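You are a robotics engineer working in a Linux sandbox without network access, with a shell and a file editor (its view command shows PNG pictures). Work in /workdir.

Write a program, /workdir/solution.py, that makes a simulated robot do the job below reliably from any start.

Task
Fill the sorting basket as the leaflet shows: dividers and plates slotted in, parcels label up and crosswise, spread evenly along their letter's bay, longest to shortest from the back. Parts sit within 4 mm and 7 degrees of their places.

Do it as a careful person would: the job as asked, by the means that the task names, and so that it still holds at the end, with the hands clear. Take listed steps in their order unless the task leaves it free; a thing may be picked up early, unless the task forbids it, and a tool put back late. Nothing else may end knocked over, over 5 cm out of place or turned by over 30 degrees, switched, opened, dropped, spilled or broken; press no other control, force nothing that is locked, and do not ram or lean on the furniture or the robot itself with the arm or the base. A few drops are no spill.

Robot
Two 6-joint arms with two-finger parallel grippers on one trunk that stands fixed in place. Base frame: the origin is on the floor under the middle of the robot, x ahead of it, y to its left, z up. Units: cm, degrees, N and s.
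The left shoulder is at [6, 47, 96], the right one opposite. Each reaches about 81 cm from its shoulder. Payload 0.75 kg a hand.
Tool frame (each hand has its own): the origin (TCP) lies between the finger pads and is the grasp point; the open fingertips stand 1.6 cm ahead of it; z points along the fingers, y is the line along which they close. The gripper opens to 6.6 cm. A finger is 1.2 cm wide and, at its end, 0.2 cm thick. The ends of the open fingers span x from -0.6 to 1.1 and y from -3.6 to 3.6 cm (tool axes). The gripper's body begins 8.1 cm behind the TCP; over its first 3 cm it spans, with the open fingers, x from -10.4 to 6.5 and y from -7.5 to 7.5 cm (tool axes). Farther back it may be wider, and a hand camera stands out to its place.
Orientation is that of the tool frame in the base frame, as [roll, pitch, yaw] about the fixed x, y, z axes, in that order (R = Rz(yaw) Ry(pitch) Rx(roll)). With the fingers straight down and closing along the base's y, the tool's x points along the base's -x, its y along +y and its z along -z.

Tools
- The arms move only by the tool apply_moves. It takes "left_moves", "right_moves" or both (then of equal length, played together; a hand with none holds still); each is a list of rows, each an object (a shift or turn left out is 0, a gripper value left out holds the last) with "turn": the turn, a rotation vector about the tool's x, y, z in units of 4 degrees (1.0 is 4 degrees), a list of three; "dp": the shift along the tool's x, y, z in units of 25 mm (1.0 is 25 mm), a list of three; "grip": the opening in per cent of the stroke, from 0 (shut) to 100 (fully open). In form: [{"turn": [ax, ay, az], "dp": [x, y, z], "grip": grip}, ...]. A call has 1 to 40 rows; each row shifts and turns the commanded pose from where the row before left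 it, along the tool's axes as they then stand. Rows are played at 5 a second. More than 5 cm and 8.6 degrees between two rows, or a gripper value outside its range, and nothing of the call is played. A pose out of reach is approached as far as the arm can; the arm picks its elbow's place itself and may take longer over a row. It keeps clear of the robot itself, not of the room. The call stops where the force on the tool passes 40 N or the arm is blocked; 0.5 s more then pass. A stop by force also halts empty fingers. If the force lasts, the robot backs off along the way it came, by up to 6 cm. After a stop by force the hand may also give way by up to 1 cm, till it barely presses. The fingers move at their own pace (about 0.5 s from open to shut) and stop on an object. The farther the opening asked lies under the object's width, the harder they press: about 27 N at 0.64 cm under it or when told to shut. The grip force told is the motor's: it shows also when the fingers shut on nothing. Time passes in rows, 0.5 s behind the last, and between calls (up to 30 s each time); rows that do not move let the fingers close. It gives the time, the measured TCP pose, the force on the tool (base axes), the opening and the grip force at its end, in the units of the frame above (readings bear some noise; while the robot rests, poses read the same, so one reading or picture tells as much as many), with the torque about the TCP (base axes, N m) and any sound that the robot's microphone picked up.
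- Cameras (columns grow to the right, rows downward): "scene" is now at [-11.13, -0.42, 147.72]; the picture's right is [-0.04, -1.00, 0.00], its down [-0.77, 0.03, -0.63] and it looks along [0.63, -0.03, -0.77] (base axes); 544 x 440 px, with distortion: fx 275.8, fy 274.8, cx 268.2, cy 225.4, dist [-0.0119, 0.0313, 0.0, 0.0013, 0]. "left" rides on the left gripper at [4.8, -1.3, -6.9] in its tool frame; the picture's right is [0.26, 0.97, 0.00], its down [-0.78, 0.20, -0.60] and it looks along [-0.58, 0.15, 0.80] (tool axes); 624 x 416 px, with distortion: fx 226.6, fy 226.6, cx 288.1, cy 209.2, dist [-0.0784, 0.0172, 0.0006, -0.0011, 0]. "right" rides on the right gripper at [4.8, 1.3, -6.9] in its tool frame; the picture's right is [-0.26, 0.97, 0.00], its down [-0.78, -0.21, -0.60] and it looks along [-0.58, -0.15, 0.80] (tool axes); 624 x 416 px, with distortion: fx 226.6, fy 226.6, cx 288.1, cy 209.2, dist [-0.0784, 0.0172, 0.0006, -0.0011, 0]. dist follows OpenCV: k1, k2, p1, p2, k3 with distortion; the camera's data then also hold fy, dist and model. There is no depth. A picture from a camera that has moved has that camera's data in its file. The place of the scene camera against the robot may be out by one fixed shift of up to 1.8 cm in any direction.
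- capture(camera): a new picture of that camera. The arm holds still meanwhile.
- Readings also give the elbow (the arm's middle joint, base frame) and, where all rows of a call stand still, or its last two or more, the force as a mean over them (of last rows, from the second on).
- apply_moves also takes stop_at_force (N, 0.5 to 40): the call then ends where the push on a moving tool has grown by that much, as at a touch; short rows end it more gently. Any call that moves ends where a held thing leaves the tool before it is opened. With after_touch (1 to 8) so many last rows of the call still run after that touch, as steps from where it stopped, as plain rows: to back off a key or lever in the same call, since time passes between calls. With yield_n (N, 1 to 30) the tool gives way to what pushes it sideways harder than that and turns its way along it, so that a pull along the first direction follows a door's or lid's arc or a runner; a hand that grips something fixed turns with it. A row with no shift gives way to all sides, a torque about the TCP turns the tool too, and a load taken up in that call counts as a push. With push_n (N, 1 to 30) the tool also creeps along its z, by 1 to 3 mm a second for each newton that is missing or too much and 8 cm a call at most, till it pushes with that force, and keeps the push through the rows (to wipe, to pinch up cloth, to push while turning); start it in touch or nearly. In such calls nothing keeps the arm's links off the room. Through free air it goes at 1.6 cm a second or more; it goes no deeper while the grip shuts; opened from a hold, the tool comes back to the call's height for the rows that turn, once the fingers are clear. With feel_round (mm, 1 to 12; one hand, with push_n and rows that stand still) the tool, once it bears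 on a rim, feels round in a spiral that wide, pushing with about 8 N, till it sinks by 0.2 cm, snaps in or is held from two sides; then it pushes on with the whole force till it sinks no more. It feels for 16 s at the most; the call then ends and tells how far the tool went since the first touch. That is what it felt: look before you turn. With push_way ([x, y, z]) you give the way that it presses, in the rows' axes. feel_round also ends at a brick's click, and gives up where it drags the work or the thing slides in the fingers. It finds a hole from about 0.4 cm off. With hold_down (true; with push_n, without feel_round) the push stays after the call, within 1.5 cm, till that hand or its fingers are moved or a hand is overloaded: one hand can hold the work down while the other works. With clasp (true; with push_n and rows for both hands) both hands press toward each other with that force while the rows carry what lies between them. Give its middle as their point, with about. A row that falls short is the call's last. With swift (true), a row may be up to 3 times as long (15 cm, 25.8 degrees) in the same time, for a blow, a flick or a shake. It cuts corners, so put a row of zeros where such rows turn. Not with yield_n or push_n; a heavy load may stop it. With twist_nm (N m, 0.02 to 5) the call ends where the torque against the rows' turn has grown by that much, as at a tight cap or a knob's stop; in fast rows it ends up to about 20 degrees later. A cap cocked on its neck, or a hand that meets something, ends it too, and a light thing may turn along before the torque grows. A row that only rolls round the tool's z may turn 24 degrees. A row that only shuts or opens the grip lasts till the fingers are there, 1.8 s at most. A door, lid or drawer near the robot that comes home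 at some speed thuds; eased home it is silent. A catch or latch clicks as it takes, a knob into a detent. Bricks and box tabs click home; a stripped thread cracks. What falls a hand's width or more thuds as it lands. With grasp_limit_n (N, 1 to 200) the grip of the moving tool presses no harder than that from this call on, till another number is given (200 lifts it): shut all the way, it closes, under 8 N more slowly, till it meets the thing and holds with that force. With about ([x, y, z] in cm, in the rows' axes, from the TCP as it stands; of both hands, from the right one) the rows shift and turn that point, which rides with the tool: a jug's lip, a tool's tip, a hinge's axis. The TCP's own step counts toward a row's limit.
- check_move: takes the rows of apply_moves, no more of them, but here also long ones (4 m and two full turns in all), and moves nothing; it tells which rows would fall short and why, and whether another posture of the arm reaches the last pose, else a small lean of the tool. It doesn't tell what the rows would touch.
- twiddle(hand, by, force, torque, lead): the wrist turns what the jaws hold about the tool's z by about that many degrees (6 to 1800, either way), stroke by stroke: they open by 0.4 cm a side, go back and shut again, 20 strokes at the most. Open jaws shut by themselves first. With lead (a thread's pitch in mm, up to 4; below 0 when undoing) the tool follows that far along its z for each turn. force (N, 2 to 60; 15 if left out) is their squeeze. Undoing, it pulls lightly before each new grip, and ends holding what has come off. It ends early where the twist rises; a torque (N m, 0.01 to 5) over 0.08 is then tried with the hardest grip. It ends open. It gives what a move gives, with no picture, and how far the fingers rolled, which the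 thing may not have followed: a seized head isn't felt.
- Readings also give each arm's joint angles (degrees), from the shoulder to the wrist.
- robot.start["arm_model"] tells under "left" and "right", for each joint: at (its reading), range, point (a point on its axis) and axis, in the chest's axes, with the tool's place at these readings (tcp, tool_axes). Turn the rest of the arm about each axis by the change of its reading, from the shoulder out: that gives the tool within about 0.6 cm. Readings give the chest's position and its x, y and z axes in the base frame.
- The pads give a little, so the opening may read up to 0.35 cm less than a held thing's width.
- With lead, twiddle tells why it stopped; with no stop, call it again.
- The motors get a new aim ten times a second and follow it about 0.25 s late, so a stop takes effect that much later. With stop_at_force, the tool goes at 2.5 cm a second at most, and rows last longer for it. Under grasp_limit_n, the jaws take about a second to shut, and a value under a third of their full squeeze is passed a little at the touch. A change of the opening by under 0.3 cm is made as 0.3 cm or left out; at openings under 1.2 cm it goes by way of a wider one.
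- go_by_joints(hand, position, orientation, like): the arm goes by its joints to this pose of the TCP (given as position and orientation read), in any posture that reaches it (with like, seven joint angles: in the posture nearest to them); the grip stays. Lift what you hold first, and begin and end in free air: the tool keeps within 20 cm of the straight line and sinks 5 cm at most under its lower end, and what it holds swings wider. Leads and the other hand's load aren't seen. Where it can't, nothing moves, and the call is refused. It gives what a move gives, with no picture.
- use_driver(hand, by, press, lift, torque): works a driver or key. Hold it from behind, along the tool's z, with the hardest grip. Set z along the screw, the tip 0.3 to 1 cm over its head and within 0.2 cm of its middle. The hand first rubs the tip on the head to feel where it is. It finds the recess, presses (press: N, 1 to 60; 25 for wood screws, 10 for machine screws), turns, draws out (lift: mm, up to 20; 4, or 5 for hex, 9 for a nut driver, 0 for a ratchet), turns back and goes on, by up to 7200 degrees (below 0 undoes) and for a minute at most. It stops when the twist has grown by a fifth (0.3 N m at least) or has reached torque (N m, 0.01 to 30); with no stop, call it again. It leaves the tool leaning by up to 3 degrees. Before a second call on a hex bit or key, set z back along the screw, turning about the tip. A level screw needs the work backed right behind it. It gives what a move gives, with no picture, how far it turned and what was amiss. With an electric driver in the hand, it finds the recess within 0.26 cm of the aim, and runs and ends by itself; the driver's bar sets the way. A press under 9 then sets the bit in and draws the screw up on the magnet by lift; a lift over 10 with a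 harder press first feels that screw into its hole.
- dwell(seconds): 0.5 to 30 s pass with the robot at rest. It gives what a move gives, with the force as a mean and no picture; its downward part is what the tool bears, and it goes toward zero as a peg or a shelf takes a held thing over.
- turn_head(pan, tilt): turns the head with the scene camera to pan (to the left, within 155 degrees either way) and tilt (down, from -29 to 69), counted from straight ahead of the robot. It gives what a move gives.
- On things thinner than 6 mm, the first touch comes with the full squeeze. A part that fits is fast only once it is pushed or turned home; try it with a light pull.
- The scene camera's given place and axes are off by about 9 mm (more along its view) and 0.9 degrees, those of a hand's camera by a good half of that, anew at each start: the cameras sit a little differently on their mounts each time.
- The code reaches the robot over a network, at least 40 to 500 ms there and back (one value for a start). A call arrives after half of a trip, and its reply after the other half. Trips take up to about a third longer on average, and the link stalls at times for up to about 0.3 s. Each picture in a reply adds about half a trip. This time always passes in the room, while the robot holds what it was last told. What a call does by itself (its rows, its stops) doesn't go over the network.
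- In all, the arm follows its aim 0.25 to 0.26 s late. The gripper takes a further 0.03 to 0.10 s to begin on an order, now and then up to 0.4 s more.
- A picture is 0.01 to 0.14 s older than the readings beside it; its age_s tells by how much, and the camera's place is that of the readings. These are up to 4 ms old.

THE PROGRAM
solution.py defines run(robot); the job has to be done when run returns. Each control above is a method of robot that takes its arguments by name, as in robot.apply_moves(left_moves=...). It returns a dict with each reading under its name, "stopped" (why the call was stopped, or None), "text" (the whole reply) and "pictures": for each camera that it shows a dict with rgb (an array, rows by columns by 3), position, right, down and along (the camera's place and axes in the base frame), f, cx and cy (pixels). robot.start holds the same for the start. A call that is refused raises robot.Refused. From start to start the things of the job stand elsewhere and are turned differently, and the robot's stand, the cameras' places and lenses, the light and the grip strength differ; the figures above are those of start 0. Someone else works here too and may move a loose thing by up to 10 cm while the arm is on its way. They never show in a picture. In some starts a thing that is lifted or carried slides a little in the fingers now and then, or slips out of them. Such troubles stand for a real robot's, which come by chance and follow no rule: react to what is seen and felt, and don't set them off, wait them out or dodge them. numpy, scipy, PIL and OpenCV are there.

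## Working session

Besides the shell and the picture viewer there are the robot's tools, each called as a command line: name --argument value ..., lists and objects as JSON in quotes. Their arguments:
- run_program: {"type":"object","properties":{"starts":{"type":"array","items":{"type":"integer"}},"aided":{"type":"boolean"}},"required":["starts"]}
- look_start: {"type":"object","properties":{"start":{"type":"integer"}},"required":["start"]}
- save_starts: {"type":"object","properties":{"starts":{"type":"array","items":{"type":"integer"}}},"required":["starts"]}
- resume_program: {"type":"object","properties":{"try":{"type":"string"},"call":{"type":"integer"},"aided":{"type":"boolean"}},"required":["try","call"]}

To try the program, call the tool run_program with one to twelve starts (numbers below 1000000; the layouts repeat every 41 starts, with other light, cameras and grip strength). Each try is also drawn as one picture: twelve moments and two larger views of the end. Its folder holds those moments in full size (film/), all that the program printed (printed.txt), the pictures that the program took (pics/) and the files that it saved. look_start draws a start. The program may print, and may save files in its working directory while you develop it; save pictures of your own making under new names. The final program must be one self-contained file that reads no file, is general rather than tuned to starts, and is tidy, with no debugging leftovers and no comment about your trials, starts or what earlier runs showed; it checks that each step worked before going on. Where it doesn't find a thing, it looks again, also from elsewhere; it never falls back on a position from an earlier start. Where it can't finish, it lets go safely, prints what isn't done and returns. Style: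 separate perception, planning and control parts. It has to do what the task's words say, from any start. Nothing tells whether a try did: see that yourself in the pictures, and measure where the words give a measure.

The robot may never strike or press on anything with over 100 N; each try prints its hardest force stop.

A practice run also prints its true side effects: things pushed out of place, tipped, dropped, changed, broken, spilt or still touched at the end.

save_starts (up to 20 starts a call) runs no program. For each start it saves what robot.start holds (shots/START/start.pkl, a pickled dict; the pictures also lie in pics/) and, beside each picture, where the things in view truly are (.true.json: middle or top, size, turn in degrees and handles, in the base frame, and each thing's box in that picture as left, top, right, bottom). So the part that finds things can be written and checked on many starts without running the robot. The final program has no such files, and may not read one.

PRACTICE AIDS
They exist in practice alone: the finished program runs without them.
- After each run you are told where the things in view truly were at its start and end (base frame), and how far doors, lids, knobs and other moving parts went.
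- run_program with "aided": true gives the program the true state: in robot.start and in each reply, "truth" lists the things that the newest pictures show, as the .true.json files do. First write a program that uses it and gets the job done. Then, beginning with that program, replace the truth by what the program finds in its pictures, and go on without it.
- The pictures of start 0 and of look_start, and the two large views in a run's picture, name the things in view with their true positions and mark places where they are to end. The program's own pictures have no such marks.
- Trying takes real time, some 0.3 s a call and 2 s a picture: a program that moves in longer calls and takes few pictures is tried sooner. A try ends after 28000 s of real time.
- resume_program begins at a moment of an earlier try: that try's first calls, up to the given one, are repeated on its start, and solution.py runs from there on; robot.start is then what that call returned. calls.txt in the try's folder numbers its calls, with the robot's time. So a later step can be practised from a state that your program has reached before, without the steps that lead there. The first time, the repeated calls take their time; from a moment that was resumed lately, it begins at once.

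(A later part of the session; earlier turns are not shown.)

```bash
cd /workdir && cat src/44_parts.py
```

```text
# ======================================================================================================================
# Perception: finding parts by their labels and by their shapes
# ======================================================================================================================

ON_LEVEL = (0.6, 0.6, 0.03, 0.3, 0.3, 10.0)  # the doubt about a part that rests on a known level
AT_A_SLANT = (0.6, 0.6, 0.15, 10.0, 10.0, 10.0)
LABEL_MATCH = 0.86  # the least score of a label that is recognised


@dataclass(eq=False)
class Zone:
    """Views of what lies round a centre."""
    views: list
    centre: np.ndarray
    radius: float

    def has(self, pose, margin=0.0):
        return np.linalg.norm(pose[:2, 3] - self.centre[:2]) < self.radius + margin


def sheet(half, cell):
    """The points of a level picture that is centred on the origin."""
    x, y = np.meshgrid(*[np.arange(-round(size / cell), round(size / cell) + 1) * cell for size in half])
    return np.dstack([x, y, np.zeros_like(x)])


def scan(picture, cell, template, yaws, noise, most):
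    """Where a turned template best correlates with a level picture, as scores with poses in the picture's frame."""
    middle, found = (np.array(picture.shape[::-1]) - 1) / 2, []
    kernel = (template - template.mean()) / template.std() / template.size
    for yaw in yaws:
        turned = cv2.warpAffine(picture, cv2.getRotationMatrix2D(tuple(middle), float(yaw), 1), picture.shape[::-1])
        spread = cv2.blur(turned ** 2, template.shape[::-1]) - cv2.blur(turned, template.shape[::-1]) ** 2
        scores = cv2.filter2D(turned, -1, kernel) / np.sqrt(spread.clip(0) + noise ** 2)
        peaks = np.argwhere((scores == cv2.dilate(scores, np.ones((7, 7)))) & (scores > 0.25))
        peaks = peaks[(abs(peaks[:, ::-1] - middle) <= middle - np.array(template.shape[::-1]) // 2).all(axis=1)]
        for peak in peaks[np.argsort(-scores[tuple(peaks.T)])[:most]]:
            found.append((scores[tuple(peak)], yaw, (peak[::-1] - middle) * cell))
    best = []
    for score, yaw, place in sorted(found, key=lambda item: -item[0]):
        pose = turn("z", yaw) @ shift(*place)
        if all(np.linalg.norm((pose - kept)[:3, 3]) > 2.0 for _, kept in best):
            best.append((score, pose))
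            if len(best) == most:
                break
    return best


@functools.cache
def label_pattern(parcel, blur, cell):
    """Points on the top of a parcel in and round its label, and how bright they look through a blur."""
    (half, letter), fine = label_of(parcel), 0.02
    canvas = (abs(sheet(half + 1.5, fine)[..., :2]) <= half).all(axis=-1).astype(np.float32)
    middle = (np.array(canvas.shape[::-1]) - 1) / 2
    strokes = [np.round(np.array(stroke) * letter / fine + middle).astype(np.int32) for stroke in LETTERS[parcel.letter]]
    cv2.polylines(canvas, strokes, False, 0, round(0.105 * letter / fine))
    points = sheet(half + [0.55, 0.2], cell)
    values = sample(cv2.GaussianBlur(canvas, (0, 0), blur / fine), points[..., :2] / fine + middle)
    return points + [0, 0, parcel.size[2] / 2], values


@functools.lru_cache(maxsize=200)
def paleness(view, sigma):
    """Brightness in which paper stands out from all that is coloured."""
    return cv2.GaussianBlur(np.sqrt(view.rgb.min(axis=-1).astype(np.float32)), (0, 0), sigma)


def pixel_size(view, pose):
    return np.linalg.norm(pose[:3, 3] - view.pose[:3, 3]) / view.focal[0]


def spot_labels(view, parcel, pose, radius, yaws, most=1):
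    """Scores and poses of the parcel, shifted and turned in the plane of its label, at which its label seems to be."""
    cell = 0.18
    points, values = label_pattern(parcel, 0.16, cell)
    pixels = view.project(apply(pose, sheet([radius + 3.6] * 2, cell) + [0, 0, parcel.size[2] / 2]))
    picture = sample(paleness(view, round(max(0.12 / pixel_size(view, pose), 0.5), 1)), pixels)
    return [(score, pose @ at) for score, at in scan(picture, cell, values, yaws, 0.3, most)]


def detail(pictures, seen, sigma=5.0):
    """What is left of a stack of pictures without shade and gloss, at the pixels that are seen."""
    def nearby(values):
        return ndimage.gaussian_filter(values * seen, (0, sigma, sigma), mode="constant", truncate=2.5)

    share = nearby(np.ones_like(pictures[:1])) + 1e-6
    fine = pictures - nearby(pictures) / share
    energy = nearby(fine ** 2) / share
    fine = (fine / np.sqrt(energy + 0.3 * energy[:, seen].mean(axis=1)[:, None, None] + 1e-6))[:, seen]
    return (fine - fine.mean(axis=1, keepdims=True)) / (fine.std(axis=1, keepdims=True) + 1e-6)


def fit_label(view, parcel, pose, doubt, frame=np.eye(4)):
    """Moves a parcel until its label matches the view."""
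    size, fit = pixel_size(view, pose), Fit(pose, 0.0, 0.0)

    def misfit(poses, blur):
        points, values = label_pattern(parcel, round(float(np.hypot(blur, size)), 2), 0.1)
        pixels = view.project(apply(poses[:, None], points))
        seen = sample(view.free, pixels[0]) > 0.99
        fit.score, fit.seen = 0.0, seen.mean()
        if fit.seen < 0.4:
            return np.zeros((len(poses), 0)), np.zeros(0)
        found, values = detail(sample(paleness(view, round(blur / size, 1)), pixels), seen), detail(values[None], seen)
        fit.score = np.mean(found[0] * values[0])
        return (found - values) / 0.6, np.full(seen.sum(), 0.1)

    fit.pose = refine(misfit, pose, doubt, frame, (0.2, 0.2, 0.14, 0.14, 0.1, 0.1, 0.1))[0]
    return fit


@functools.lru_cache(maxsize=30)
def tints(view):
    """How green, how warm and how bright each pixel is. The first two do not change with shade."""
    red, green, blue = cv2.split(np.log(smoothed(view, 1.2) + 4))
    return np.dstack([green - (red + blue) / 2, red - blue, (red + green + blue) / 3])


def board_tint(views, world):
    """The tint of the bare board beside the basket."""
    x, y = grid(np.arange(-16, 17), np.r_[-42:-23, 24:43])
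    values = []
    for view in views:
        pixels = view.project(apply(world.board, np.column_stack([x, y, np.zeros(len(x))])))
        columns, rows = np.round(pixels[sample(view.free, pixels) > 0.99]).astype(int).T
        values.append(tints(view)[rows, columns])
    values = np.vstack(values)
    tint = np.median(values, axis=0)
    for _ in range(3):
        tint = np.median(values[(abs(values - tint) < [0.025, 0.06, 1.0]).all(axis=1)], axis=0)
    return tint


def ramp(values, zero, one):
    return np.clip((values - zero) / (one - zero), 0, 1)


def likeness(view, part):
    """About 1 where a pixel has the part's colour, and 0 elsewhere."""
    green, warm, bright = cv2.split(tints(view) - view.board_tint)
    if part.kind == "plate":
        colour = {"A": ramp(warm, -0.13, -0.37), "B": ramp(green - 0.4 * warm.clip(0), 0.06, 0.22),
                  "C": ramp(warm, 0.6, 0.95) * ramp(green, 0.0, 0.15)}[part.letter]
        return cv2.morphologyEx(colour, cv2.MORPH_CLOSE, np.ones((7, 7)))
    grey = ramp(warm, 0.36, 0.2) * ramp(warm, -0.35, -0.2) * ramp(green, -0.22, -0.12)
    not_board = ramp(green - 0.15 * warm.clip(0) + 0.02 * bright.clip(-0.8, 0), -0.006, -0.034)
    return grey * (np.maximum(not_board, ramp(bright, 0.3, 0.55)) if part.kind == "divider" else not_board)


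def spot_shapes(zone, part, lie, world, most):
    """Poses in a zone at which something of the part's colour has its footprint, for one way in which it may lie."""
    cell, extent, middle = 0.3, abs(lie[:3, :3]) @ part.size, shift(*zone.centre[:2])
    places = apply(middle, sheet([zone.radius + extent[:2].max() / 2 + 1] * 2, cell))
    places[..., 2] = world.ground(places)
    levels = places + np.multiply.outer([0.35 * extent[2], extent[2] - 0.1], [[[0, 0, 1]]])
    filled, looks = 0.0, 0.05
    for view in zone.views:
        pixels = view.project(levels)
        nearness = 25 / np.linalg.norm(places - view.pose[:3, 3], axis=-1)
        weight = sample(view.free, pixels).min(axis=0) * nearness ** 4
        filled, looks = filled + weight * sample(likeness(view, part), pixels).min(axis=0), looks + weight
    footprint = (abs(sheet(extent[:2] / 2 + 1.2, cell)[..., :2]) < extent[:2] / 2 + 0.05).all(axis=-1)
    picture, template = (cv2.GaussianBlur(np.float32(each), (0, 0), 1.0)
                         for each in (filled / looks * world.on_table(places), footprint))
    spots = scan(picture, cell, template, np.arange(0, 180, min(12, 60 / extent[0])), 0.06, most)
    poses = [middle @ pose for score, pose in spots if score > 0.45]
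    return [shift(z=world.ground(pose[:3, 3]) + extent[2] / 2) @ pose @ lie for pose in poses]


def fit_shape(views, part, pose, relief):
    """Moves a part at rest until its outline matches the views in which most of it shows."""
    foot = pose[2, 3] - abs(pose[2, :3]) @ part.size / 2
    slotted = part.kind != "parcel" and abs(pose[2, 2]) > 0.7
    level = foot + (1.8 if slotted else 0.7)
    outline = apply(pose, box_edges(-part.size / 2, part.size / 2, 1.0))
    shows = [sample(view.free, view.project(outline)).mean() / pixel_size(view, pose) for view in views]
    views = [views[k].down_to(level, relief) for k in np.argsort(shows)[::-1][:3] if shows[k] >= 0.5 * max(shows)]
    return fit_outline(views, [likeness(view, part) for view in views], shape_of(part), pose, ON_LEVEL,
                       reaches=(0.9, 0.6, 0.45, 0.45, 0.45), count=120 if part.kind == "divider" else 60,
                       lowest=level if slotted else 0.0)


def fit_level_label(view, parcel, pose, doubt=ON_LEVEL, loose=AT_A_SLANT, frame=np.eye(4)):
    """Fits a label within the doubt, unless the looser doubt lets it tilt and so explains it clearly better."""
    level = fit_label(view, parcel, pose, doubt, frame)
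    if not 0.35 < level.score < 0.93:
        return level
    tilted = fit_label(view, parcel, level.pose, loose, frame)
    return tilted if tilted.score > level.score + 0.02 else level


def find_labelled(zone, parcels, world):
    """The poses of those parcels whose labels show in a zone. Level ones are picked out first."""
    spots, found = [], {}
    for parcel, view in itertools.product(parcels, zone.views):
        level = shift(*zone.centre[:2], BOARD_TOP + parcel.size[2] / 2)
        for score, pose in spot_labels(view, parcel, level, zone.radius, range(0, 360, 15), most=3):
            ray = pose[:3, 3] - view.pose[:3, 3]
            pose = shift(*(ray / ray[2] * (world.ground(pose[:3, 3]) - BOARD_TOP))) @ pose
            if score > 0.68 and world.on_table(pose[:3, 3]) and world.is_free(pose[:3, 3], without=parcels):
                spots += [(parcel, view, each) for each in pose @ FLIPS[:2]]

    def is_open(parcel, view, pose):
        labels = [view.project(apply(at, [(0, 0, each.size[2] / 2)]))[0] for each, at in [(parcel, pose), *found.items()]]
        return parcel not in found and all(np.hypot(*(labels[0] - taken)) * pixel_size(view, pose) > 2.0
                                           for taken in labels[1:])

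    for doubt, least in ((ON_LEVEL, LABEL_MATCH + 0.03), (AT_A_SLANT, LABEL_MATCH)):
        fits = [(parcel, view, fit_label(view, parcel, pose, doubt)) for parcel, view, pose in spots
                if is_open(parcel, view, pose)]
        options = [(fit.score - 0.1 * (1 - fit.seen) - 0.3 * pixel_size(view, fit.pose), parcel, view, fit.pose)
                   for parcel, view, fit in fits if fit.score > least and fit.seen > 0.6]
        for _, parcel, view, pose in sorted(options, key=lambda option: -option[0]):
            if is_open(parcel, view, pose):
                found[parcel] = pose
    return found


def shape_options(zone, parts, world):
    """Where in a zone these parts may lie, judged by their outlines: each as a merit, a part and a pose."""
    relief, options = Relief(world), []
    bare = Zone([view.down_to(BASKET_FLOOR + 0.6, relief) for view in zone.views], zone.centre, zone.radius)
    for part in parts:
        is_parcel = part.kind == "parcel"
        lies = [turn("x", 180), turn("x", 90), turn("y", 90)] if is_parcel else [np.eye(4), turn("x", 90)]
        for rank, lie in enumerate(lies):
            for pose in spot_shapes(bare, part, lie, world, most=3):
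                fit = fit_shape(zone.views, part, pose, relief)
                if fit.score > (0.4 if is_parcel else 0.5) and fit.seen > 0.4 and world.is_free(fit.pose[:3, 3]):
                    options.append((fit.score + 0.2 * fit.seen - 0.1 * min(rank, 1), part, fit.pose))
    return options


def find_parts(zones, parts, world):
    """Enters those of the parts that show in the zones in the world: by their labels, then by their outlines."""
    for zone in zones:
        nearby = [parcel for parcel in PARCELS if (zone.has(world.poses[parcel], 5.0) if parcel in world.poses
                                                   else parcel in parts)]
        world.poses.update(find_labelled(zone, nearby, world))
    for kind in (PLATES, DIVIDERS, PARCELS):
        options = {}
        while missing := [part for part in kind if part in parts and part not in world.poses]:
            options.update({zone: shape_options(zone, missing, world) for zone in zones if zone not in options})
            ranked = [(*option, zone) for zone in zones for option in options[zone] if option[1] in missing]
            if not ranked:
                break
            _, part, pose, zone = max(ranked, key=lambda option: option[0])
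            world.poses[part] = pose if part.kind == "parcel" else turned_like(pose, world.target(part))
            del options[zone]


def refit_resting(view, part, world):
    """The pose of a part that lies about where it is expected, or None if the view does not show it there."""
    pose = world.poses[part]
    if part.kind != "parcel" or pose[2, 2] < 0.7:
        fit = fit_shape([view], part, pose, Relief(world, without=part))
        return fit.pose if fit.score > 0.4 and fit.seen > 0.15 else None
    view = view.down_to(pose[2, 3] + part.size[2] / 2, Relief(world, without=part))
    for start in [pose] + [spot for _, spot in spot_labels(view, part, pose, 1.5, range(-20, 21, 10))]:
        fit = fit_level_label(view, part, start)
        if fit.score > LABEL_MATCH and fit.seen > 0.55:
            return fit.pose
    return None


def refit_held(view, part, pose, tool):
    """The pose of a held part that may have slid in the fingers, or None if the view does not tell."""
    doubt, loose = (0.5, 0.25, 0.5, 0.3, 0.3, 1.0), np.array([0.5, 0.25, 0.5, 1.0, 10.0, 1.0])
    if part.kind == "divider":
        return None
    if part.kind == "plate":
        fit = fit_outline([view], [likeness(view, part)], shape_of(part), pose, 0.4 * loose, frame=tool)
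        return fit.pose if fit.score > 0.6 and fit.seen > 0.25 else None
    if np.allclose(view.tool, tool):
        view = view.unmasked()
    facing, best = [each for each in pose @ FLIPS if faces(each, view)], Fit(None, LABEL_MATCH, 1.0)
    for sunk in (None, 0.0, 0.8, 1.6):
        starts = facing if sunk is None else [
            spot for each in facing
            for _, spot in spot_labels(view, part, each @ shift(z=-sunk), 1.5, range(-20, 21, 10))]
        for fit in (fit_level_label(view, part, start, doubt, loose, tool) for start in starts):
            fit.score += 0.005 * fit.pose[:3, 0] @ pose[:3, 0]
            if fit.seen > 0.55 and fit.score > best.score:
                best = fit
        if best.score > LABEL_MATCH + 0.04:
            break
    return best.pose


def faces(pose, view):
    """Whether the top of a part is turned toward a camera."""
    return pose[:3, 2] @ unit((view.pose - pose)[:3, 3]) > 0.35


def basket_by_labels(view, world):
    """The basket's pose as the nearest labels in it show it, or None."""
    inside = [part for part in PARCELS if part in world.poses and world.in_basket(world.poses[part])]
    inside.sort(key=lambda part: pixel_size(view, world.poses[part]))
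    fits = ((part, refit_resting(view, part, world)) for part in inside if world.poses[part][2, 2] > 0.99)
    fits = list(itertools.islice((fit for fit in fits if fit[1] is not None), 3))
    if not fits:
        return None
    corners = box_corners([2.0, 2.0, 0.0])
    before = np.vstack([apply(world.poses[part], corners) for part, _ in fits]) @ [1, 1j, 0]
    now = np.vstack([apply(pose, corners) for _, pose in fits]) @ [1, 1j, 0]
    spin = np.angle(np.vdot(before - before.mean(), now - now.mean()))
    offset = now.mean() - before.mean() * np.exp(1j * spin)
    return flat_pose(offset.real, offset.imag, 0, np.degrees(spin)) @ world.basket


def sight_basket(view, world):
    """The basket's pose as a view shows it, or None. Where parcels hide much of its floor, their labels help."""
    sighting = sight_floor(view, world.basket, 11.0)
    if sighting and sighting.certain and sighting.shows(sighting.basket):
        return sighting.basket
    by_labels = basket_by_labels(view, world)
    guess = world.basket if by_labels is None else by_labels
    sighting = sight_floor(view, guess, 0.4)
    return sighting.basket if sighting and sighting.shows(guess) else by_labels
```

```bash
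cd /workdir && cat src/50_routes.py src/52_grips.py
```

```text
# ======================================================================================================================
# Planning: obstacles, routes and viewpoints
# ======================================================================================================================

class Obstacles(Relief):
    """Tells how far points are from touching anything. It knows the greatest height within each of its margins."""

    MARGINS = np.array([0.0, 0.25, 0.5, 0.75, 1.0, 1.5, 2.25, 3.0], np.float32)
    GROUND_GRACE = 0.4  # the hand may come this much nearer to the ground than to other things

    def __init__(self, world, without=None):
        super().__init__(world, without, self.GROUND_GRACE)
        self.heights = np.stack([self._widened(margin) for margin in self.MARGINS], axis=-1)
        self.airborne = []  # functions that give the distance of points from something in the air

    def _widened(self, margin):
        steps = np.arange(-margin, margin + 0.01, self.CELL)
        return cv2.dilate(self.heights, (np.hypot(*np.meshgrid(steps, steps)) < margin + 0.05).astype(np.uint8))

    def clearance(self, points):
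        """The least clearance of each set of points."""
        gaps = points[..., 2:].astype(np.float32) - self.at(points)
        least = np.minimum(gaps.min(axis=-2), self.MARGINS).max(axis=-1)
        return np.min([least] + [distance(points).min(axis=-1) for distance in self.airborne], axis=0)


def plan_route(obstacles, hand, start, goal, points, margin=2.9):
    """Joint angles that take these points of the tool frame from the start to the goal, over all obstacles."""
    ends = obstacles.clearance(apply(tool_pose(hand, np.array([start, goal])), points))
    best, best_lack = None, np.inf
    raisings = [np.array([0, -by, bend * by, 0, -(bend - 1) * by, 0]) for by in (5, 10, 17, 26) for bend in (0, 0.6)]
    choices = itertools.product([np.zeros(6)] + raisings, repeat=2)
    for first, last in sorted(choices, key=lambda pair: -pair[0][1] - pair[1][1]):
        corners = np.array([start, *np.clip([start + first, goal + last], JOINT_LOW - 4, JOINT_HIGH + 4), goal])
        along = np.r_[0, np.cumsum(np.linalg.norm(np.diff(corners, axis=0) * JOINT_LEVER, axis=1) + 1e-6)]
        stations = np.linspace(0, along[-1], int(along[-1] / 1.2) + 2)
        path = np.column_stack([np.interp(stations, along, column) for column in corners.T])
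        wanted = np.minimum(ends[0] + 0.25 * (stations - 2).clip(0), ends[1] + 0.25 * (stations[::-1] - 2).clip(0))
        clearance = obstacles.clearance(apply(tool_pose(hand, path), points))
        lack = (np.minimum(wanted, margin) - clearance).max() + 10 * (clearance.min() < min(0.2, *ends))
        if lack < best_lack:
            best, best_lack = corners[1:], lack
        if lack < 0.3:
            break
    if best_lack > 2.0:
        raise Trouble(f"no free route for the {hand} arm")
    return best


@dataclass
class Viewpoints:
    joints: np.ndarray
    tilt: np.ndarray
    distance: np.ndarray
    sight: np.ndarray  # the direction from the camera to what it looks at


def find_viewpoints(obstacles, hand, mount, target, distances, points, lowest=0.0):
    """Postures from which the hand's camera has a free look at a target, past its own fingers."""
    tilt, azimuth, roll, distance = grid((0, 13, 26, 39, 52), range(0, 360, 30), range(0, 360, 30), distances)
    sights = shift(*target) @ turn("z", azimuth) @ turn("y", 180 - tilt) @ turn("z", roll) @ shift(z=-distance)
    tools = sights @ inverse(shift(*mount[:3, 3]) @ turn("y", -14) @ turn("x", -5 * SIDE[hand]))
    joints = solve_joints(hand, tools)
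    usable = np.nonzero((joint_room(joints) > 4) & ((tilt > 0) | (azimuth == 0)))[0]
    room = apply(tools[usable], points)
    rays = target - np.linspace(2.5, 20, 24)[:, None] * sights[usable, None, :3, 2]
    usable = usable[(obstacles.clearance(room) > 2.2) & (room[..., 2].min(axis=1, initial=np.inf) > lowest)
                    & (obstacles.clearance(rays) > 0.2)]
    return Viewpoints(joints[usable], tilt[usable], distance[usable], sights[usable, :3, 2])


def travel(joints, start):
    return np.linalg.norm((joints - start) * JOINT_LEVER, axis=-1)


# ======================================================================================================================
# Planning: grips, handovers and the way of a part to its place
# ======================================================================================================================

PAD = np.array([0.15, 0.0, 0.9])  # where the fingers press, in the tool frame
LEAST_CLEARANCE = 0.24


@dataclass
class Grips:
    """Ways to hold a part: the tool's poses in the part's frame, and what each costs."""
    poses: np.ndarray
    widths: np.ndarray
    costs: np.ndarray

    @staticmethod
    def only(pose, width):
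        return Grips(pose[None], np.array([width]), np.zeros(1))

    def __getitem__(self, index):
        return Grips(self.poses[index], self.widths[index], self.costs[index])

    def charged(self, costs):
        return Grips(self.poses, self.widths, self.costs + costs)

    def possible(self, most=None):
        """The numbers of the cheapest grips that can be used."""
        return np.argsort(self.costs)[:np.isfinite(self.costs).sum()][:most]


@functools.cache
def grips_of(part):
    """All the grips that hold a part by two opposite faces."""
    length, width, height = part.size
    if part.kind == "parcel":
        along = [x for x in (0, 0.7, -0.7, 1.4, -1.4, 2.1, -2.1) if abs(x) < length / 2 - 0.8]
        levels = [z for z in (0, 0.4, -0.4) if abs(z) < height / 2 - 0.45]
        spots = [(1, (x, 0, z), 0.35 * abs(x) + 0.3 * abs(z)) for x in along for z in levels]
        spots += [(2, (x, 0, 0), 1.0 + 0.35 * abs(x)) for x in along]
        spots += [(0, (0, 0, z), 0.5 + 0.3 * abs(z)) for z in levels if length < FULL_OPENING - 1]
    elif part.kind == "divider":
        spots = [(1, (x, 0, 1.9), 0.03 * x * x) for x in (0, 2, -2, 4, -4, 6, -6, 8, -8)]
    else:
        spots = [(1, (0, 0, 1.3), 0.0)] + [(1, (x, 0, z), 1.5) for x in (-1.0, 1.0) for z in (1.7, 0.7, 0.0)]
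        spots += [(0, (0, 0, z), 1.5) for z in (1.5, 0.3)] + [(0, (0, y, -0.6), 12.0) for y in (-0.6, 0.6)]
    closing = {0: turn("z", 90), 1: np.eye(4), 2: turn("x", 90)}
    angle, roll = grid(range(0, 360, 10), (0, 180))
    turns = turn("y", angle) @ turn("z", roll) @ shift(*-PAD)
    grips = Grips(np.concatenate([shift(*spot) @ closing[axis] @ turns for axis, spot, _ in spots]),
                  np.repeat([part.size[axis] for axis, _, _ in spots], len(turns)),
                  np.repeat([cost for _, _, cost in spots], len(turns)))
    body = apply(grips.poses, np.vstack(list(BODY_POINTS.values())))
    return grips[box_distance(body, -part.size / 2, part.size / 2).min(axis=1) > 0.8]


def held_points(part, grip):
    """Points on the edges of a held part, in the tool frame."""
    return apply(inverse(grip), box_edges(-part.size / 2, part.size / 2, 0.9))


@dataclass
class Reach:
    """How a hand takes a part from a resting pose, or leaves it there."""
    hand: str
    pose: np.ndarray
    grip: np.ndarray
    width: float
    tool: np.ndarray
    opening: float
    lift: float


def way_up(tool, lift, load=None):
    """Tool poses that lead up from a grip and a little toward the robot. Fingers without a load first draw back."""
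    rise = np.linspace(0, lift, 7)[:, None]
    straight = {"parcel": 2.0, "plate": 4.0, "divider": 8.0}[load.kind] if load else 3.0
    back = np.minimum(rise, 0.0 if load else 3.0)
    poses = np.repeat(tool[..., None, :, :], len(rise), axis=-3)
    poses[..., :3, 3] += (rise - back) * [0, 0, 1] - back * poses[..., :3, 2] - (rise - straight).clip(0) * [0.17, 0, 0]
    return poses


class Access:
    """The cheapest way for a hand to use each grip on a part at one resting pose.

    Where the hand has no room to stand square to a parcel, it tips the parcel over one of its lower edges.
    """

    def __init__(self, obstacles, hand, part, pose, grips, tipping_cost=0.12):
        self.obstacles, self.hand, self.part, self.pose, self.grips = obstacles, hand, part, pose, grips
        self.height = abs(pose[2, :3]) @ part.size
        ring = pose[:3, 3] + np.column_stack(grid((-4, 0, 4), (-4, 0, 4), (0,)))
        top = obstacles.at(np.vstack([ring, apply(pose, box_corners(part.size / 2))]))[:, -1].max()
        self.lift = np.clip(top + 2.0 - (pose[2, 3] - self.height / 2), 6.0, 13.0)
        self.costs = np.full(len(grips.costs), np.inf)
        self.tools, self.openings = pose @ grips.poses, grips.widths.copy()
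        usable = (abs(self.tools[:, 2, 1]) < 0.35) & (self.tools[:, 2, 2] < -0.25) & np.isfinite(grips.costs)
        tips = (0, 7, -7, 13, -13, 19, -19, 25, -25) if part.kind == "parcel" else (0,)
        for tip, (gap, gap_cost) in itertools.product(tips, ((1.0, 0.0), (0.45, 0.8))):
            least = tipping_cost * abs(tip) + gap_cost
            self._improve(np.nonzero(usable & (self.costs > least + 0.3))[0], tip, gap, least)

    def _tipped(self, index, tip):
        tools = self.pose @ self.grips.poses[index]
        toward = np.degrees(np.arctan2(tools[:, 1, 1], tools[:, 0, 1]))
        edge = (shift(*self.pose[:3, 3]) @ turn("z", toward)
                @ shift(np.sign(tip) * (self.grips.widths[index] / 2 - 0.35), 0, 0.35 - self.height / 2))
        return edge @ turn("y", tip) @ inverse(edge) @ tools

    def _improve(self, index, tip, gap, least):
        tools, widths = self._tipped(index, tip), self.grips.widths[index]
        openings = np.minimum(widths + 2 * max(gap, 0.3 + 0.8 * self.height * abs(np.sin(np.radians(tip)))), FULL_OPENING)
        empty, loaded = way_up(tools, self.lift), way_up(tools, self.lift, self.part)
        joints = solve_joints(self.hand, np.concatenate([empty, loaded], axis=1))
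        lean = np.degrees(np.arccos(np.clip(-(self.pose @ self.grips.poses[index])[:, 2, 2], -1, 1)))
        costs = least + 0.02 * lean + joint_cost(joints)
        good = np.nonzero(costs < self.costs[index])[0]
        good = good[self.obstacles.clearance(apply(tools[good], gripper_points(self.hand, openings[good])))
                    > LEAST_CLEARANCE]
        if not len(good):
            return
        carried = gripper_points(self.hand, widths[good])
        if self.part.kind == "parcel":
            carried = np.concatenate([carried, held_points(self.part, self.grips.poses[index[good]])], axis=1)
        clearance = np.minimum(
            self.obstacles.clearance(apply(empty[good], gripper_points(self.hand, openings[good])[:, None])).min(axis=1),
            self.obstacles.clearance(apply(loaded[good, 1:], carried[:, None])).min(axis=1))
        costs[good] += np.where(clearance > LEAST_CLEARANCE, 5.0 * (1.0 - clearance).clip(0) ** 2, np.inf)
        good = good[costs[good] < self.costs[index[good]]]
        self.costs[index[good]], self.tools[index[good]] = costs[good], tools[good]
        self.openings[index[good]] = openings[good]

    def charged(self):
        return self.grips.charged(self.costs)

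    def reach(self, number):
        return Reach(self.hand, self.pose, self.grips.poses[number], self.grips.widths[number], self.tools[number],
                     self.openings[number], self.lift)


def joint_cost(joints):
    """What it costs to go through these postures: more near the ends of the ranges, and infinite beyond them."""
    room = joint_room(joints).min(axis=-1)
    smooth = np.nan_to_num(abs(np.diff(joints, axis=-2)).max(axis=(-1, -2))) < 60
    return np.where((room > 0) & smooth, 1.5 * (1 - room / 14).clip(0) ** 2, np.inf)


@dataclass
class Handover:
    """How the other hand takes a held part over in the air."""
    hand: str  # the hand that takes it
    pose: np.ndarray  # of the part
    grip: np.ndarray
    width: float


HANDOVER_GAP, HANDOVER_BACK = 0.7, 7.0


def hands_apart(giver, given, taken):
    """How far apart two hands stay while one closes in on a part and the other lets go of it."""
    distance = np.inf
    for hand, mine, theirs in ((giver, given, taken), (other(giver), taken, given)):
        points = gripper_points(other(hand), np.minimum(theirs.widths + HANDOVER_GAP, FULL_OPENING))[:, ::2]
        for back in (0.0, 2.5):
            near = apply(inverse(mine.poses) @ theirs.poses @ shift(z=-back), points)
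            widths = mine.widths[:, None]
            distance = np.minimum(distance, gripper_distance(hand, near, widths, widths + 2 * HANDOVER_GAP).min(axis=1))
    return distance


def meeting_pose(obstacles, world, part, giver, given, taken):
    """A pose of the part over the basket at which both hands reach their grips, with its cost."""
    x, y, z, yaw, pitch, roll = grid((-7, 0), (-6, 0, 6), (101, 107), range(0, 360, 30), (-60, -30, 0, 30, 60),
                                     range(0, 360, 30))
    poses = shift(min(world.basket[0, 3], 44) + x, y, z) @ turn("z", yaw) @ turn("y", pitch) @ turn("x", roll)
    tools = {giver: poses @ given, other(giver): poses @ taken}
    ways = {hand: tools[hand][:, None] @ shift(z=[0, -HANDOVER_BACK]) for hand in HANDS}
    joints = {hand: solve_joints(hand, ways[hand]) for hand in HANDS}
    costs = 0.04 * (z - 101) + 0.01 * abs(y) + sum(joint_cost(joints[hand]) for hand in HANDS)
    for hand in HANDS:
        costs = costs + 0.004 * np.nan_to_num(abs(joints[hand][:, 0, [3, 5]]).sum(axis=1))
        costs[tools[hand][:, 1, 2] * SIDE[hand] > -0.35] = np.inf
    for best in np.argsort(costs)[:min(np.isfinite(costs).sum(), 60)]:
        points = [apply(ways[hand][best], gripper_points(hand, FULL_OPENING)).reshape(-1, 3) for hand in HANDS]
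        if obstacles.clearance(np.vstack(points + [apply(poses[best], box_corners(part.size / 2))])) > 2.9:
            return poses[best], costs[best]
    return None, np.inf


@dataclass(order=True)
class Plan:
    cost: float = np.inf
    number: int = 0  # of the grip that it begins with
    step: object = field(default=None, compare=False)  # what to do next with the part in the hand


class Planner:
    """Finds how a part gets to its place: at once, through the other hand, or by way of a rest and a new grip."""

    HANDOVER_COST, REST_COST = 5.0, 6.0

    def __init__(self, world, part, target):
        self.world, self.part, self.target = world, part, target
        self.obstacles = Obstacles(world, without=part)
        self.grips = grips_of(part)
        self.arrival = functools.cache(lambda hand: self._access(hand, target, self.grips))

    def _access(self, hand, pose, grips, **options):
        return Access(self.obstacles, hand, self.part, pose, grips, **options)

    def _leave(self, hand, held, pose, extra=0.0):
        access = self._access(hand, pose, held)
        costs = access.charged().costs + extra
        best = np.argmin(costs)
        return Plan(costs[best], best, access.reach(best))

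    def _pass(self, hand, held, wanted, extra=0.0):
        """The best handover from one of the held grips to one of the wanted ones."""
        first, second = grid(held.possible(250), wanted.possible(250))
        given, taken = held.poses[first], wanted.poses[second]
        apart = np.linalg.norm(apply(given, [PAD]) - apply(taken, [PAD]), axis=-1)[:, 0]
        crossed = abs((given[:, :3, 1] * taken[:, :3, 1]).sum(axis=1)) < 0.5
        wrists = np.linalg.norm(apply(given, [(0, 0, -10)]) - apply(taken, [(0, 0, -10)]), axis=-1)[:, 0]
        costs = np.where((crossed | (apart > 1.6)) & (wrists > 14), held.costs[first] + wanted.costs[second], np.inf)
        order = np.argsort(costs)[:np.isfinite(costs).sum()][:4000]
        plan, tried = Plan(), 0
        for batch in np.array_split(order, len(order) // 300 + 1):
            if not len(batch) or costs[batch[0]] + self.HANDOVER_COST + extra + 1.0 > plan.cost:
                break
            room = hands_apart(hand, held[first[batch]], wanted[second[batch]])
            totals = np.where(room > 0.45, costs[batch] + 4.0 * (1.3 - room).clip(0) ** 2, np.inf)
            for k in np.argsort(totals)[:min(np.isfinite(totals).sum(), 3)]:
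                total, pair = totals[k] + self.HANDOVER_COST + extra, batch[k]
                if total + 1.0 < plan.cost and tried < 12:
                    tried += 1
                    pose, cost = meeting_pose(self.obstacles, self.world, self.part, hand, given[pair], taken[pair])
                    if total + cost < plan.cost:
                        step = Handover(other(hand), pose, taken[pair], wanted.widths[second[pair]])
                        plan = Plan(total + cost, first[pair], step)
        return plan

    def _rests(self, hands, lie=np.eye(4)):
        """Free places for the part that these hands may well reach, the roomiest and handiest first."""
        world, part = self.world, self.part
        if part.kind != "parcel":
            slots = [world.target(each) for each in PARTS if each.kind == part.kind and each is not part]
            return [slot for slot in slots if all(difference(slot, taken)[0] > 2 for taken in world.poses.values())]
        half = abs(lie[:3, :3]) @ part.size / 2
        frames = [world.basket @ shift(x, y) for x in (-4, 0, 4) for y in BAY_Y.values()]
        frames += [world.board @ shift(x, y) for x in range(-12, 13, 3) for y in range(-39, 40, 3) if abs(y) > 25]
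        poses = (np.array(frames)[:, None] @ flat_pose(0, 0, half[2], np.arange(0, 360, 90))).reshape(-1, 4, 4)
        outline = box_edges(-half - [0.2, 1.5, 0], half + [0.2, 1.5, 0], 0.6)
        points = apply(poses, outline[outline[:, 2] < 0.01 - half[2]])
        room = ((self.obstacles.at(points) < points[..., 2:] + 0.1).all(axis=1) * Obstacles.MARGINS).max(axis=1)
        spans = np.array([np.linalg.norm(poses[:, :3, 3] - SHOULDER[hand], axis=1) for hand in hands])
        costs = (0.004 * (spans - 45) ** 2).sum(axis=0) - 0.5 * room
        usable = (room > 0) & (spans.max(axis=0) < 72) & (np.linalg.norm((poses - self.target)[:, :3, 3], axis=1) > 1)
        return list(poses[usable][np.argsort(costs[usable])] @ lie)

    def _relays(self, putter, most):
        """Rests from which a hand can bring the part straight to its place, each with what that costs."""
        for finisher in HANDS:
            arrival = self.arrival(finisher).charged()
            grips = arrival[arrival.possible(60)]
            onward = ((pose, self._access(finisher, pose, grips).charged().costs.min())
                      for pose in (self._rests({putter, finisher})[:80] if len(grips.costs) else ()))
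            yield from itertools.islice((relay for relay in onward if np.isfinite(relay[1])), most)

    def _at_once(self, hand, held):
        return self._leave(hand, held, self.target)

    def _by_pass(self, hand, held):
        return self._pass(hand, held, self.arrival(other(hand)).charged())

    def _by_rest(self, hand, held):
        numbers = held.possible(150)
        plan = min((self._leave(hand, held[numbers], pose, self.REST_COST + onward)
                    for pose, onward in self._relays(hand, 16)), default=Plan())
        return Plan(plan.cost, numbers[plan.number], plan.step)

    def _by_pass_and_rest(self, hand, held):
        plan, putter = Plan(), other(hand)
        for pose, onward in self._relays(putter, 6):
            if self.REST_COST + onward + self.HANDOVER_COST + 3.0 < plan.cost:
                wanted = self._access(putter, pose, self.grips).charged()
                plan = min(plan, self._pass(hand, held, wanted, self.REST_COST + onward))
        return plan

    def _by_rest_and_more(self, hand, held):
        plan = Plan()
        for pose in self._rests({hand})[:2]:
            option = self._leave(hand, held, pose, self.REST_COST)
            if option.cost < plan.cost:
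                holds = {each: self._access(each, pose, self.grips).charged() for each in HANDS}
                plan = min(plan, Plan(option.cost + self._best(holds, 3)[1].cost, option.number, option.step))
        return plan

    def _best(self, holds, depth=5):
        """The best of the hands that can hold the part, with its plan. A longer way is tried only if it may pay."""
        ways = ((0.0, self._at_once), (10.0, self._by_pass), (18.0, self._by_rest), (26.0, self._by_pass_and_rest),
                (60.0, self._by_rest_and_more))
        best_hand, best = None, Plan()
        for (worth_it, way), (hand, held) in itertools.product(ways[:depth], holds.items()):
            if len(held.possible()) and best.cost > worth_it + held.costs.min():
                plan = way(hand, held)
                if plan.cost < best.cost:
                    best_hand, best = hand, plan
        return best_hand, best

    def from_rest(self, pose):
        """How to take the part up, and what its whole way costs; that is infinite if there is no way."""
        picks = {hand: self._access(hand, pose, self.grips, tipping_cost=0.25) for hand in HANDS}
        hand, plan = self._best({hand: access.charged() for hand, access in picks.items()})
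        return hand and picks[hand].reach(plan.number), plan.cost

    def from_hand(self, hand, grip, width):
        """What to do with the part that a hand holds: a Reach, a Handover, or None if there is no way."""
        return self._best({hand: Grips.only(grip, width)})[1].step

    def set_down(self, hand, grip, width, origin):
        """Any way to be rid of the held part: back to its origin, or to a free place, on any of its faces."""
        lies = [turn("x", angle) for angle in (0, 180, 90, -90)] if self.part.kind == "parcel" else [np.eye(4)]
        for pose in [origin] + [pose for lie in lies for pose in self._rests({hand}, lie)[:24]]:
            plan = self._leave(hand, Grips.only(grip, width), pose)
            if np.isfinite(plan.cost):
                return plan.step
        raise Trouble(f"no place to set the {self.part.name} down")
```

```bash
cd /workdir && cat src/54_basket_plans.py src/60_arm.py src/62_rig.py
```

```text
# ======================================================================================================================
# Planning: sliding the basket within reach, and feeling for a slot
# ======================================================================================================================

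def can_slide(world, goal):
    """Whether the basket gets to the goal without meeting anything on the board."""
    points = np.vstack([apply(pose, box_edges(-half, half, 1.0)) for pose, half in world.boxes()
                        if not world.in_basket(pose)])
    local = apply(inverse(blend(world.basket, goal)), points)
    return not (abs(local[..., :2]) < FLOOR_HALF + 1.0 + 0.2 * (local[..., 2:]).clip(0)).all(axis=-1).any()


def working_places(world):
    """Places to which the basket may be slid to bring it within reach, the usual one first."""
    x, y = world.home[:2, 3]
    usual = np.array([np.clip(40 - x, -13, 0), np.clip(-3 - y, -2, 2)])
    shifts = np.column_stack(grid((usual[0], max(usual[0] - 4, -15), min(usual[0] + 5, 0)), range(-4, 5, 2)))
    shifts = np.vstack([usual, np.unique(shifts, axis=0)])
    return [place for place in world.home @ shift(*shifts.T) if can_slide(world, place)]


def best_working_place(world, part):
    """The basket's place at which a part is most easily brought into it, with the cost of that."""
    best = np.inf, world.basket
    for place in working_places(world):
        trial = world.with_basket(place)
        cost = Planner(trial, part, trial.target(part)).from_rest(trial.poses[part])[1]
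        best = min(best, (cost + 0.3 * difference(place, world.basket)[0], place), key=lambda option: option[0])
    return best


def rim_grip(start, goal):
    """The hand, and its pose in the basket frame, that best pinches the front rim at both poses of the basket."""
    lean, roll = grid(range(-40, 41, 10), (90, -90))
    grips = shift(*RIM_PINCH) @ turn("x", 180 + lean) @ turn("z", roll) @ shift(*-PAD)
    tools = np.array([start, goal]) @ grips[:, None]
    tools = np.concatenate([tools @ shift(z=-6), tools], axis=1)
    costs = {hand: joint_cost(solve_joints(hand, tools)) + 0.03 * abs(lean) for hand in HANDS}
    hand = min(HANDS, key=lambda hand: costs[hand].min())
    if not np.isfinite(costs[hand].min()):
        raise Trouble("the basket's rim is out of reach")
    return hand, grips[np.argmin(costs[hand])]


class SlotSearch:
    """Where a slot may truly lie, given the places at which the foot of a part did not go in."""

    CATCH, SCATTER = 0.13, 0.17

    def __init__(self, part, seat):
        self.seat = seat @ shift(z=-part.size[2] / 2)
        self.ends = np.array([(-0.45, 0, 0), (0.45, 0, 0)]) * part.size
        across, more = grid(*[np.arange(-0.7, 0.71, 0.05)] * 2)
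        if part.kind == "plate":
            self.offsets = shift(more, across)
        else:
            self.offsets = flat_pose(0, across, 0, np.degrees(more / self.ends[1, 0]))
        self.along_counts = part.kind == "plate"
        self.chances = (1 + (across ** 2 + more ** 2) / 0.3 ** 2) ** -2.0

    def _nearness(self, offset, width):
        gaps = (apply(self.offsets, self.ends) - apply(offset, self.ends)[..., None, :, :]) * [self.along_counts, 1, 0]
        return np.exp(-0.5 * (gaps ** 2).sum(axis=-1).max(axis=-1) / width ** 2)

    def failed_at(self, foot):
        self.chances *= 1 - 0.9 * self._nearness(inverse(self.seat) @ foot, self.CATCH)

    def best_guess(self):
        """The motion of the room that takes the planned seat to the likeliest one."""
        best = np.argmax(self._nearness(self.offsets, self.SCATTER) @ self.chances)
        return self.seat @ self.offsets[best] @ inverse(self.seat)


# ======================================================================================================================
# Control: one arm
# ======================================================================================================================

class Slack:
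    """Learns how far each joint rests from its command: it sags under weight and trails by its friction."""

    # For each joint: a constant part, a part for each kg cm of weight, the trail, and the trail for each kg cm.
    TYPICAL = np.array([(0, 0, 0.12, 0), (0, 0.0095, 0.1, 0.006), (0, 0.009, 0.4, 0), (0, 0.04, 0.2, 0),
                        (0, 0.03, 0.2, 0), (0, 0, 0.2, 0)])
    SPREAD = np.array([(0.05, 0, 0.1, 0), (0.2, 0.002, 0.2, 0.002), (0.2, 0.004, 0.2, 0.002), (0.1, 0.02, 0.1, 0.01),
                       (0.15, 0.02, 0.1, 0.01), (0.05, 0, 0.1, 0)])
    SCATTER = np.array([0.13, 0.2, 0.3, 0.2, 0.22, 0.22])

    def __init__(self, hand):
        self.hand = hand
        self.weights = self.TYPICAL.copy()
        self.doubt = np.array([np.diag(row ** 2) for row in self.SPREAD])

    def _terms(self, joints, direction):
        moment = gravity_moments(self.hand, joints)
        return np.stack([np.ones_like(moment), moment, -direction + 0 * moment, -direction * abs(moment)], axis=-1)

    def predict(self, joints, direction=0.0):
        """Reading minus command, for joints that move in these directions; 0 stands for a joint that stays."""
        return (self._terms(joints, direction) * self.weights).sum(axis=-1)

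    def learn(self, joints, direction, seen):
        for joint, terms in enumerate(self._terms(joints, direction)):
            if direction[joint]:
                self.doubt[joint, 0, 0] += 0.02 ** 2
                spread = self.doubt[joint] @ terms
                gain = spread / (terms @ spread + self.SCATTER[joint] ** 2)
                self.weights[joint] += gain * np.clip(seen[joint] - terms @ self.weights[joint], -0.8, 0.8)
                self.doubt[joint] -= np.outer(gain, spread)


class Arm:
    """Moves one arm to true tool poses, making up for its errors, sag and friction."""

    def __init__(self, robot, hand, calibration):
        self.robot, self.hand, self.calibration = robot, hand, calibration
        self.slack = Slack(hand)
        self._read(robot.start)
        self.command = self.reading - self.slack.predict(self.reading)

    def _read(self, reply):
        self.reading = solve_joints(self.hand, read_tool(reply, self.hand), np.inf)
        self.opening = reply[self.hand + "_width"]
        self.reply = reply

    @property
    def model(self):
        return self.calibration.models[self.hand]

    @property
    def joints(self):
        return self.model.joints(self.reading)

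    @property
    def tool(self):
        return self.model.tool(self.reading)

    def _send(self, commands, **options):
        """Plays joint commands as rows."""
        poses = tool_pose(self.hand, np.vstack([self.command, commands]))
        rows = []
        for a, b in zip(poses, poses[1:]):
            stops = [a, *blend(a, b, 4.9, 8.5)]
            for step in (to_vector(inverse(c) @ d) for c, d in zip(stops, stops[1:])):
                rows.append({"dp": (step[:3] / 2.5).tolist(), "turn": (step[3:] / 4).tolist()})
        for first in range(0, len(rows), 40):
            self._read(self.robot.apply_moves(**{self.hand + "_moves": rows[first:first + 40]}, **options))
            if self.reply["stopped"]:
                self.command = self.reading - self.slack.predict(self.reading)
                raise Trouble(f"the {self.hand} arm was stopped: {self.reply['stopped']}")
        self.command = commands[-1]

    def relax(self):
        """Stops pressing on whatever the hand touches."""
        self._send([self.reading - self.slack.predict(self.reading)])

    def follow(self, path, speed=4.0, free=True, **options):
        """Runs along a path of true joint angles at up to this many cm a row. In free air it learns its slack."""
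        start = self.reading
        path = np.vstack([start, self.model.reading(np.atleast_2d(path))])
        reach = np.r_[0, np.cumsum(np.linalg.norm(np.diff(path, axis=0) * JOINT_LEVER, axis=1) + 1e-9)]
        easing = [speed / 2] if reach[-1] > speed else []
        steps = easing + [speed] * int(np.ceil(max(reach[-1] / speed - 1, 0))) + easing + [speed / 4]
        stations = np.cumsum(steps) / sum(steps) * reach[-1]
        aims = np.column_stack([np.interp(stations, reach, column) for column in path.T])
        direction, reached, directions = np.zeros(6), start, []
        for aim in aims:
            moves = (abs(aim - reached) > 0.1) | ((aim - reached) * direction > 0)
            direction, reached = np.where(moves, np.sign(aim - reached), direction), np.where(moves, aim, reached)
            directions.append(direction)
        self._send(aims - self.slack.predict(aims, np.array(directions)), **options)
        if free:
            if not alike(*tool_pose(self.hand, np.array([self.reading, aims[-1]])), 1.3, 6.0):
                self.relax()
                raise Trouble(f"something is in the way of the {self.hand} arm")
            last_stretch = aims[-1] - np.vstack([start, aims])[-4:][0]
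            self.slack.learn(self.reading, direction * (last_stretch * direction > 0.7), self.reading - self.command)

    def through(self, poses, speed=2.0, **options):
        """Moves the tool through those of the poses that it can reach."""
        path = solve_joints(self.hand, np.asarray(poses))
        path = path[~np.isnan(path).any(axis=1)]
        if not len(path):
            raise Trouble(f"the {self.hand} arm cannot reach there")
        self.follow(path, speed, **options)

    def line(self, goal, speed=2.0, **options):
        self.through(blend(self.tool, goal), speed, **options)

    def settle(self, goal, tolerance, point=(0, 0, 0), tries=8):
        """Corrects the pose until a point of the tool is within the tolerances (x, y, z and the turns about them).

        Every command lands with some scatter, so only the joints that are worth it are moved.
        """
        def error(reading):
            tool = self.model.tool(reading)
            place = apply(goal, [point])[0] - apply(tool, [point])[0]
            return np.r_[place, to_vector(goal @ inverse(tool))[3:]] / tolerance

        choices = [np.array(choice, bool) for choice in itertools.product((0, 1), repeat=6)][1:]
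        for _ in range(tries):
            wrong = error(self.reading)
            if max(np.hypot(*wrong[:2]), *abs(wrong[2:])) < 1:
                return
            effect = np.column_stack([(wrong - error(self.reading + 0.1 * axis)) / 0.1 for axis in np.eye(6)])
            scatter = ((effect * Slack.SCATTER) ** 2).sum(axis=0)
            steps = np.zeros((len(choices), 6))
            for step, choice in zip(steps, choices):
                part = effect[:, choice]
                step[choice] = np.linalg.solve(part.T @ part + 0.1 * np.eye(choice.sum()), part.T @ wrong)
            step = steps[np.argmin(((steps @ effect.T - wrong) ** 2).sum(axis=1) + 0.5 * (steps != 0) @ scatter)]
            before, direction = self.reading, np.sign(step)
            self._send([before + step - self.slack.predict(before, direction)])
            self.slack.learn(self.reading, direction, self.reading - self.command)

    def grip(self, opening, limit=200.0):
        """Opens or shuts the fingers, pressing with no more than the limit."""
        row = {"grip": float(np.clip(100 * opening / FULL_OPENING, 0, 100))}
        self._read(self.robot.apply_moves(**{self.hand + "_moves": [row]}, grasp_limit_n=limit))


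# ======================================================================================================================
# Control: both arms in the known world
# ======================================================================================================================

@dataclass
class Held:
    part: Part
    grip: np.ndarray  # the tool's pose in the part's frame
    width: float
    origin: np.ndarray  # the pose from which the part was taken


class Rig:
    """Takes the hands where they are wanted, one at a time, with the other arm out of the way."""

    PARKING = {hand: solve_joints(hand, shift(31, 46 * SIDE[hand], 108) @ turn("y", 180)) for hand in HANDS}

    def __init__(self, robot):
        self.robot = robot
        self.calibration = Calibration(robot.start)
        self.arms = {hand: Arm(robot, hand, self.calibration) for hand in HANDS}
        self.held = dict.fromkeys(HANDS)
        self.world = None

    def holder(self):
        return next((hand for hand in HANDS if self.held[hand]), None)

    def points(self, hand):
        """Points on the gripper and on what it holds, in the tool frame."""
        points, held = gripper_points(hand, self.arms[hand].opening), self.held[hand]
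        return np.vstack([points, held_points(held.part, held.grip)]) if held else points

    def obstacles(self, hand):
        obstacles, rival = Obstacles(self.world), other(hand)
        arm, held = self.arms[rival], self.held[rival]
        if not self.parked(rival):
            to_tool = inverse(arm.tool)
            obstacles.airborne.append(lambda p: gripper_distance(rival, apply(to_tool, p), arm.opening, arm.opening))
            if held:
                half = held.part.size / 2
                obstacles.airborne.append(lambda p: box_distance(apply(held.grip @ to_tool, p), -half, half))
        return obstacles

    def parked(self, hand):
        return travel(self.arms[hand].joints, self.PARKING[hand]) < 9

    def speed(self, hand):
        return 3.0 if self.held[hand] else 4.5

    def route(self, hand, joints):
        arm = self.arms[hand]
        arm.follow(plan_route(self.obstacles(hand), hand, arm.joints, joints, self.points(hand)), self.speed(hand))

    def park(self, *hands):
        for hand in sorted(hands, key=lambda hand: -self.arms[hand].tool[2, 3]):
            if not self.parked(hand):
                self.route(hand, self.PARKING[hand])

    def go(self, hand, tool):
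        self.park(other(hand))
        self.route(hand, solve_joints(hand, tool))

    def open(self, hand, opening=FULL_OPENING):
        if abs(self.arms[hand].opening - opening) > 0.2:
            self.arms[hand].grip(opening)

    def viewpoints(self, hand, target, distances, lowest=0.0):
        return find_viewpoints(Obstacles(self.world), hand, self.arms[hand].model.mount, np.asarray(target, float),
                               distances, self.points(hand), lowest)

    def go_to_view(self, hand, viewpoints, costs):
        """Goes to the cheapest viewpoint to which the arm has a route. Tells whether there is one."""
        arm = self.arms[hand]
        for best in np.argsort(costs + 0.02 * travel(viewpoints.joints, arm.joints))[:4]:
            self.park(other(hand))
            try:
                route = plan_route(self.obstacles(hand), hand, arm.joints, viewpoints.joints[best], self.points(hand))
            except Trouble:
                continue
            arm.follow(route, self.speed(hand))
            return True
        return False
```

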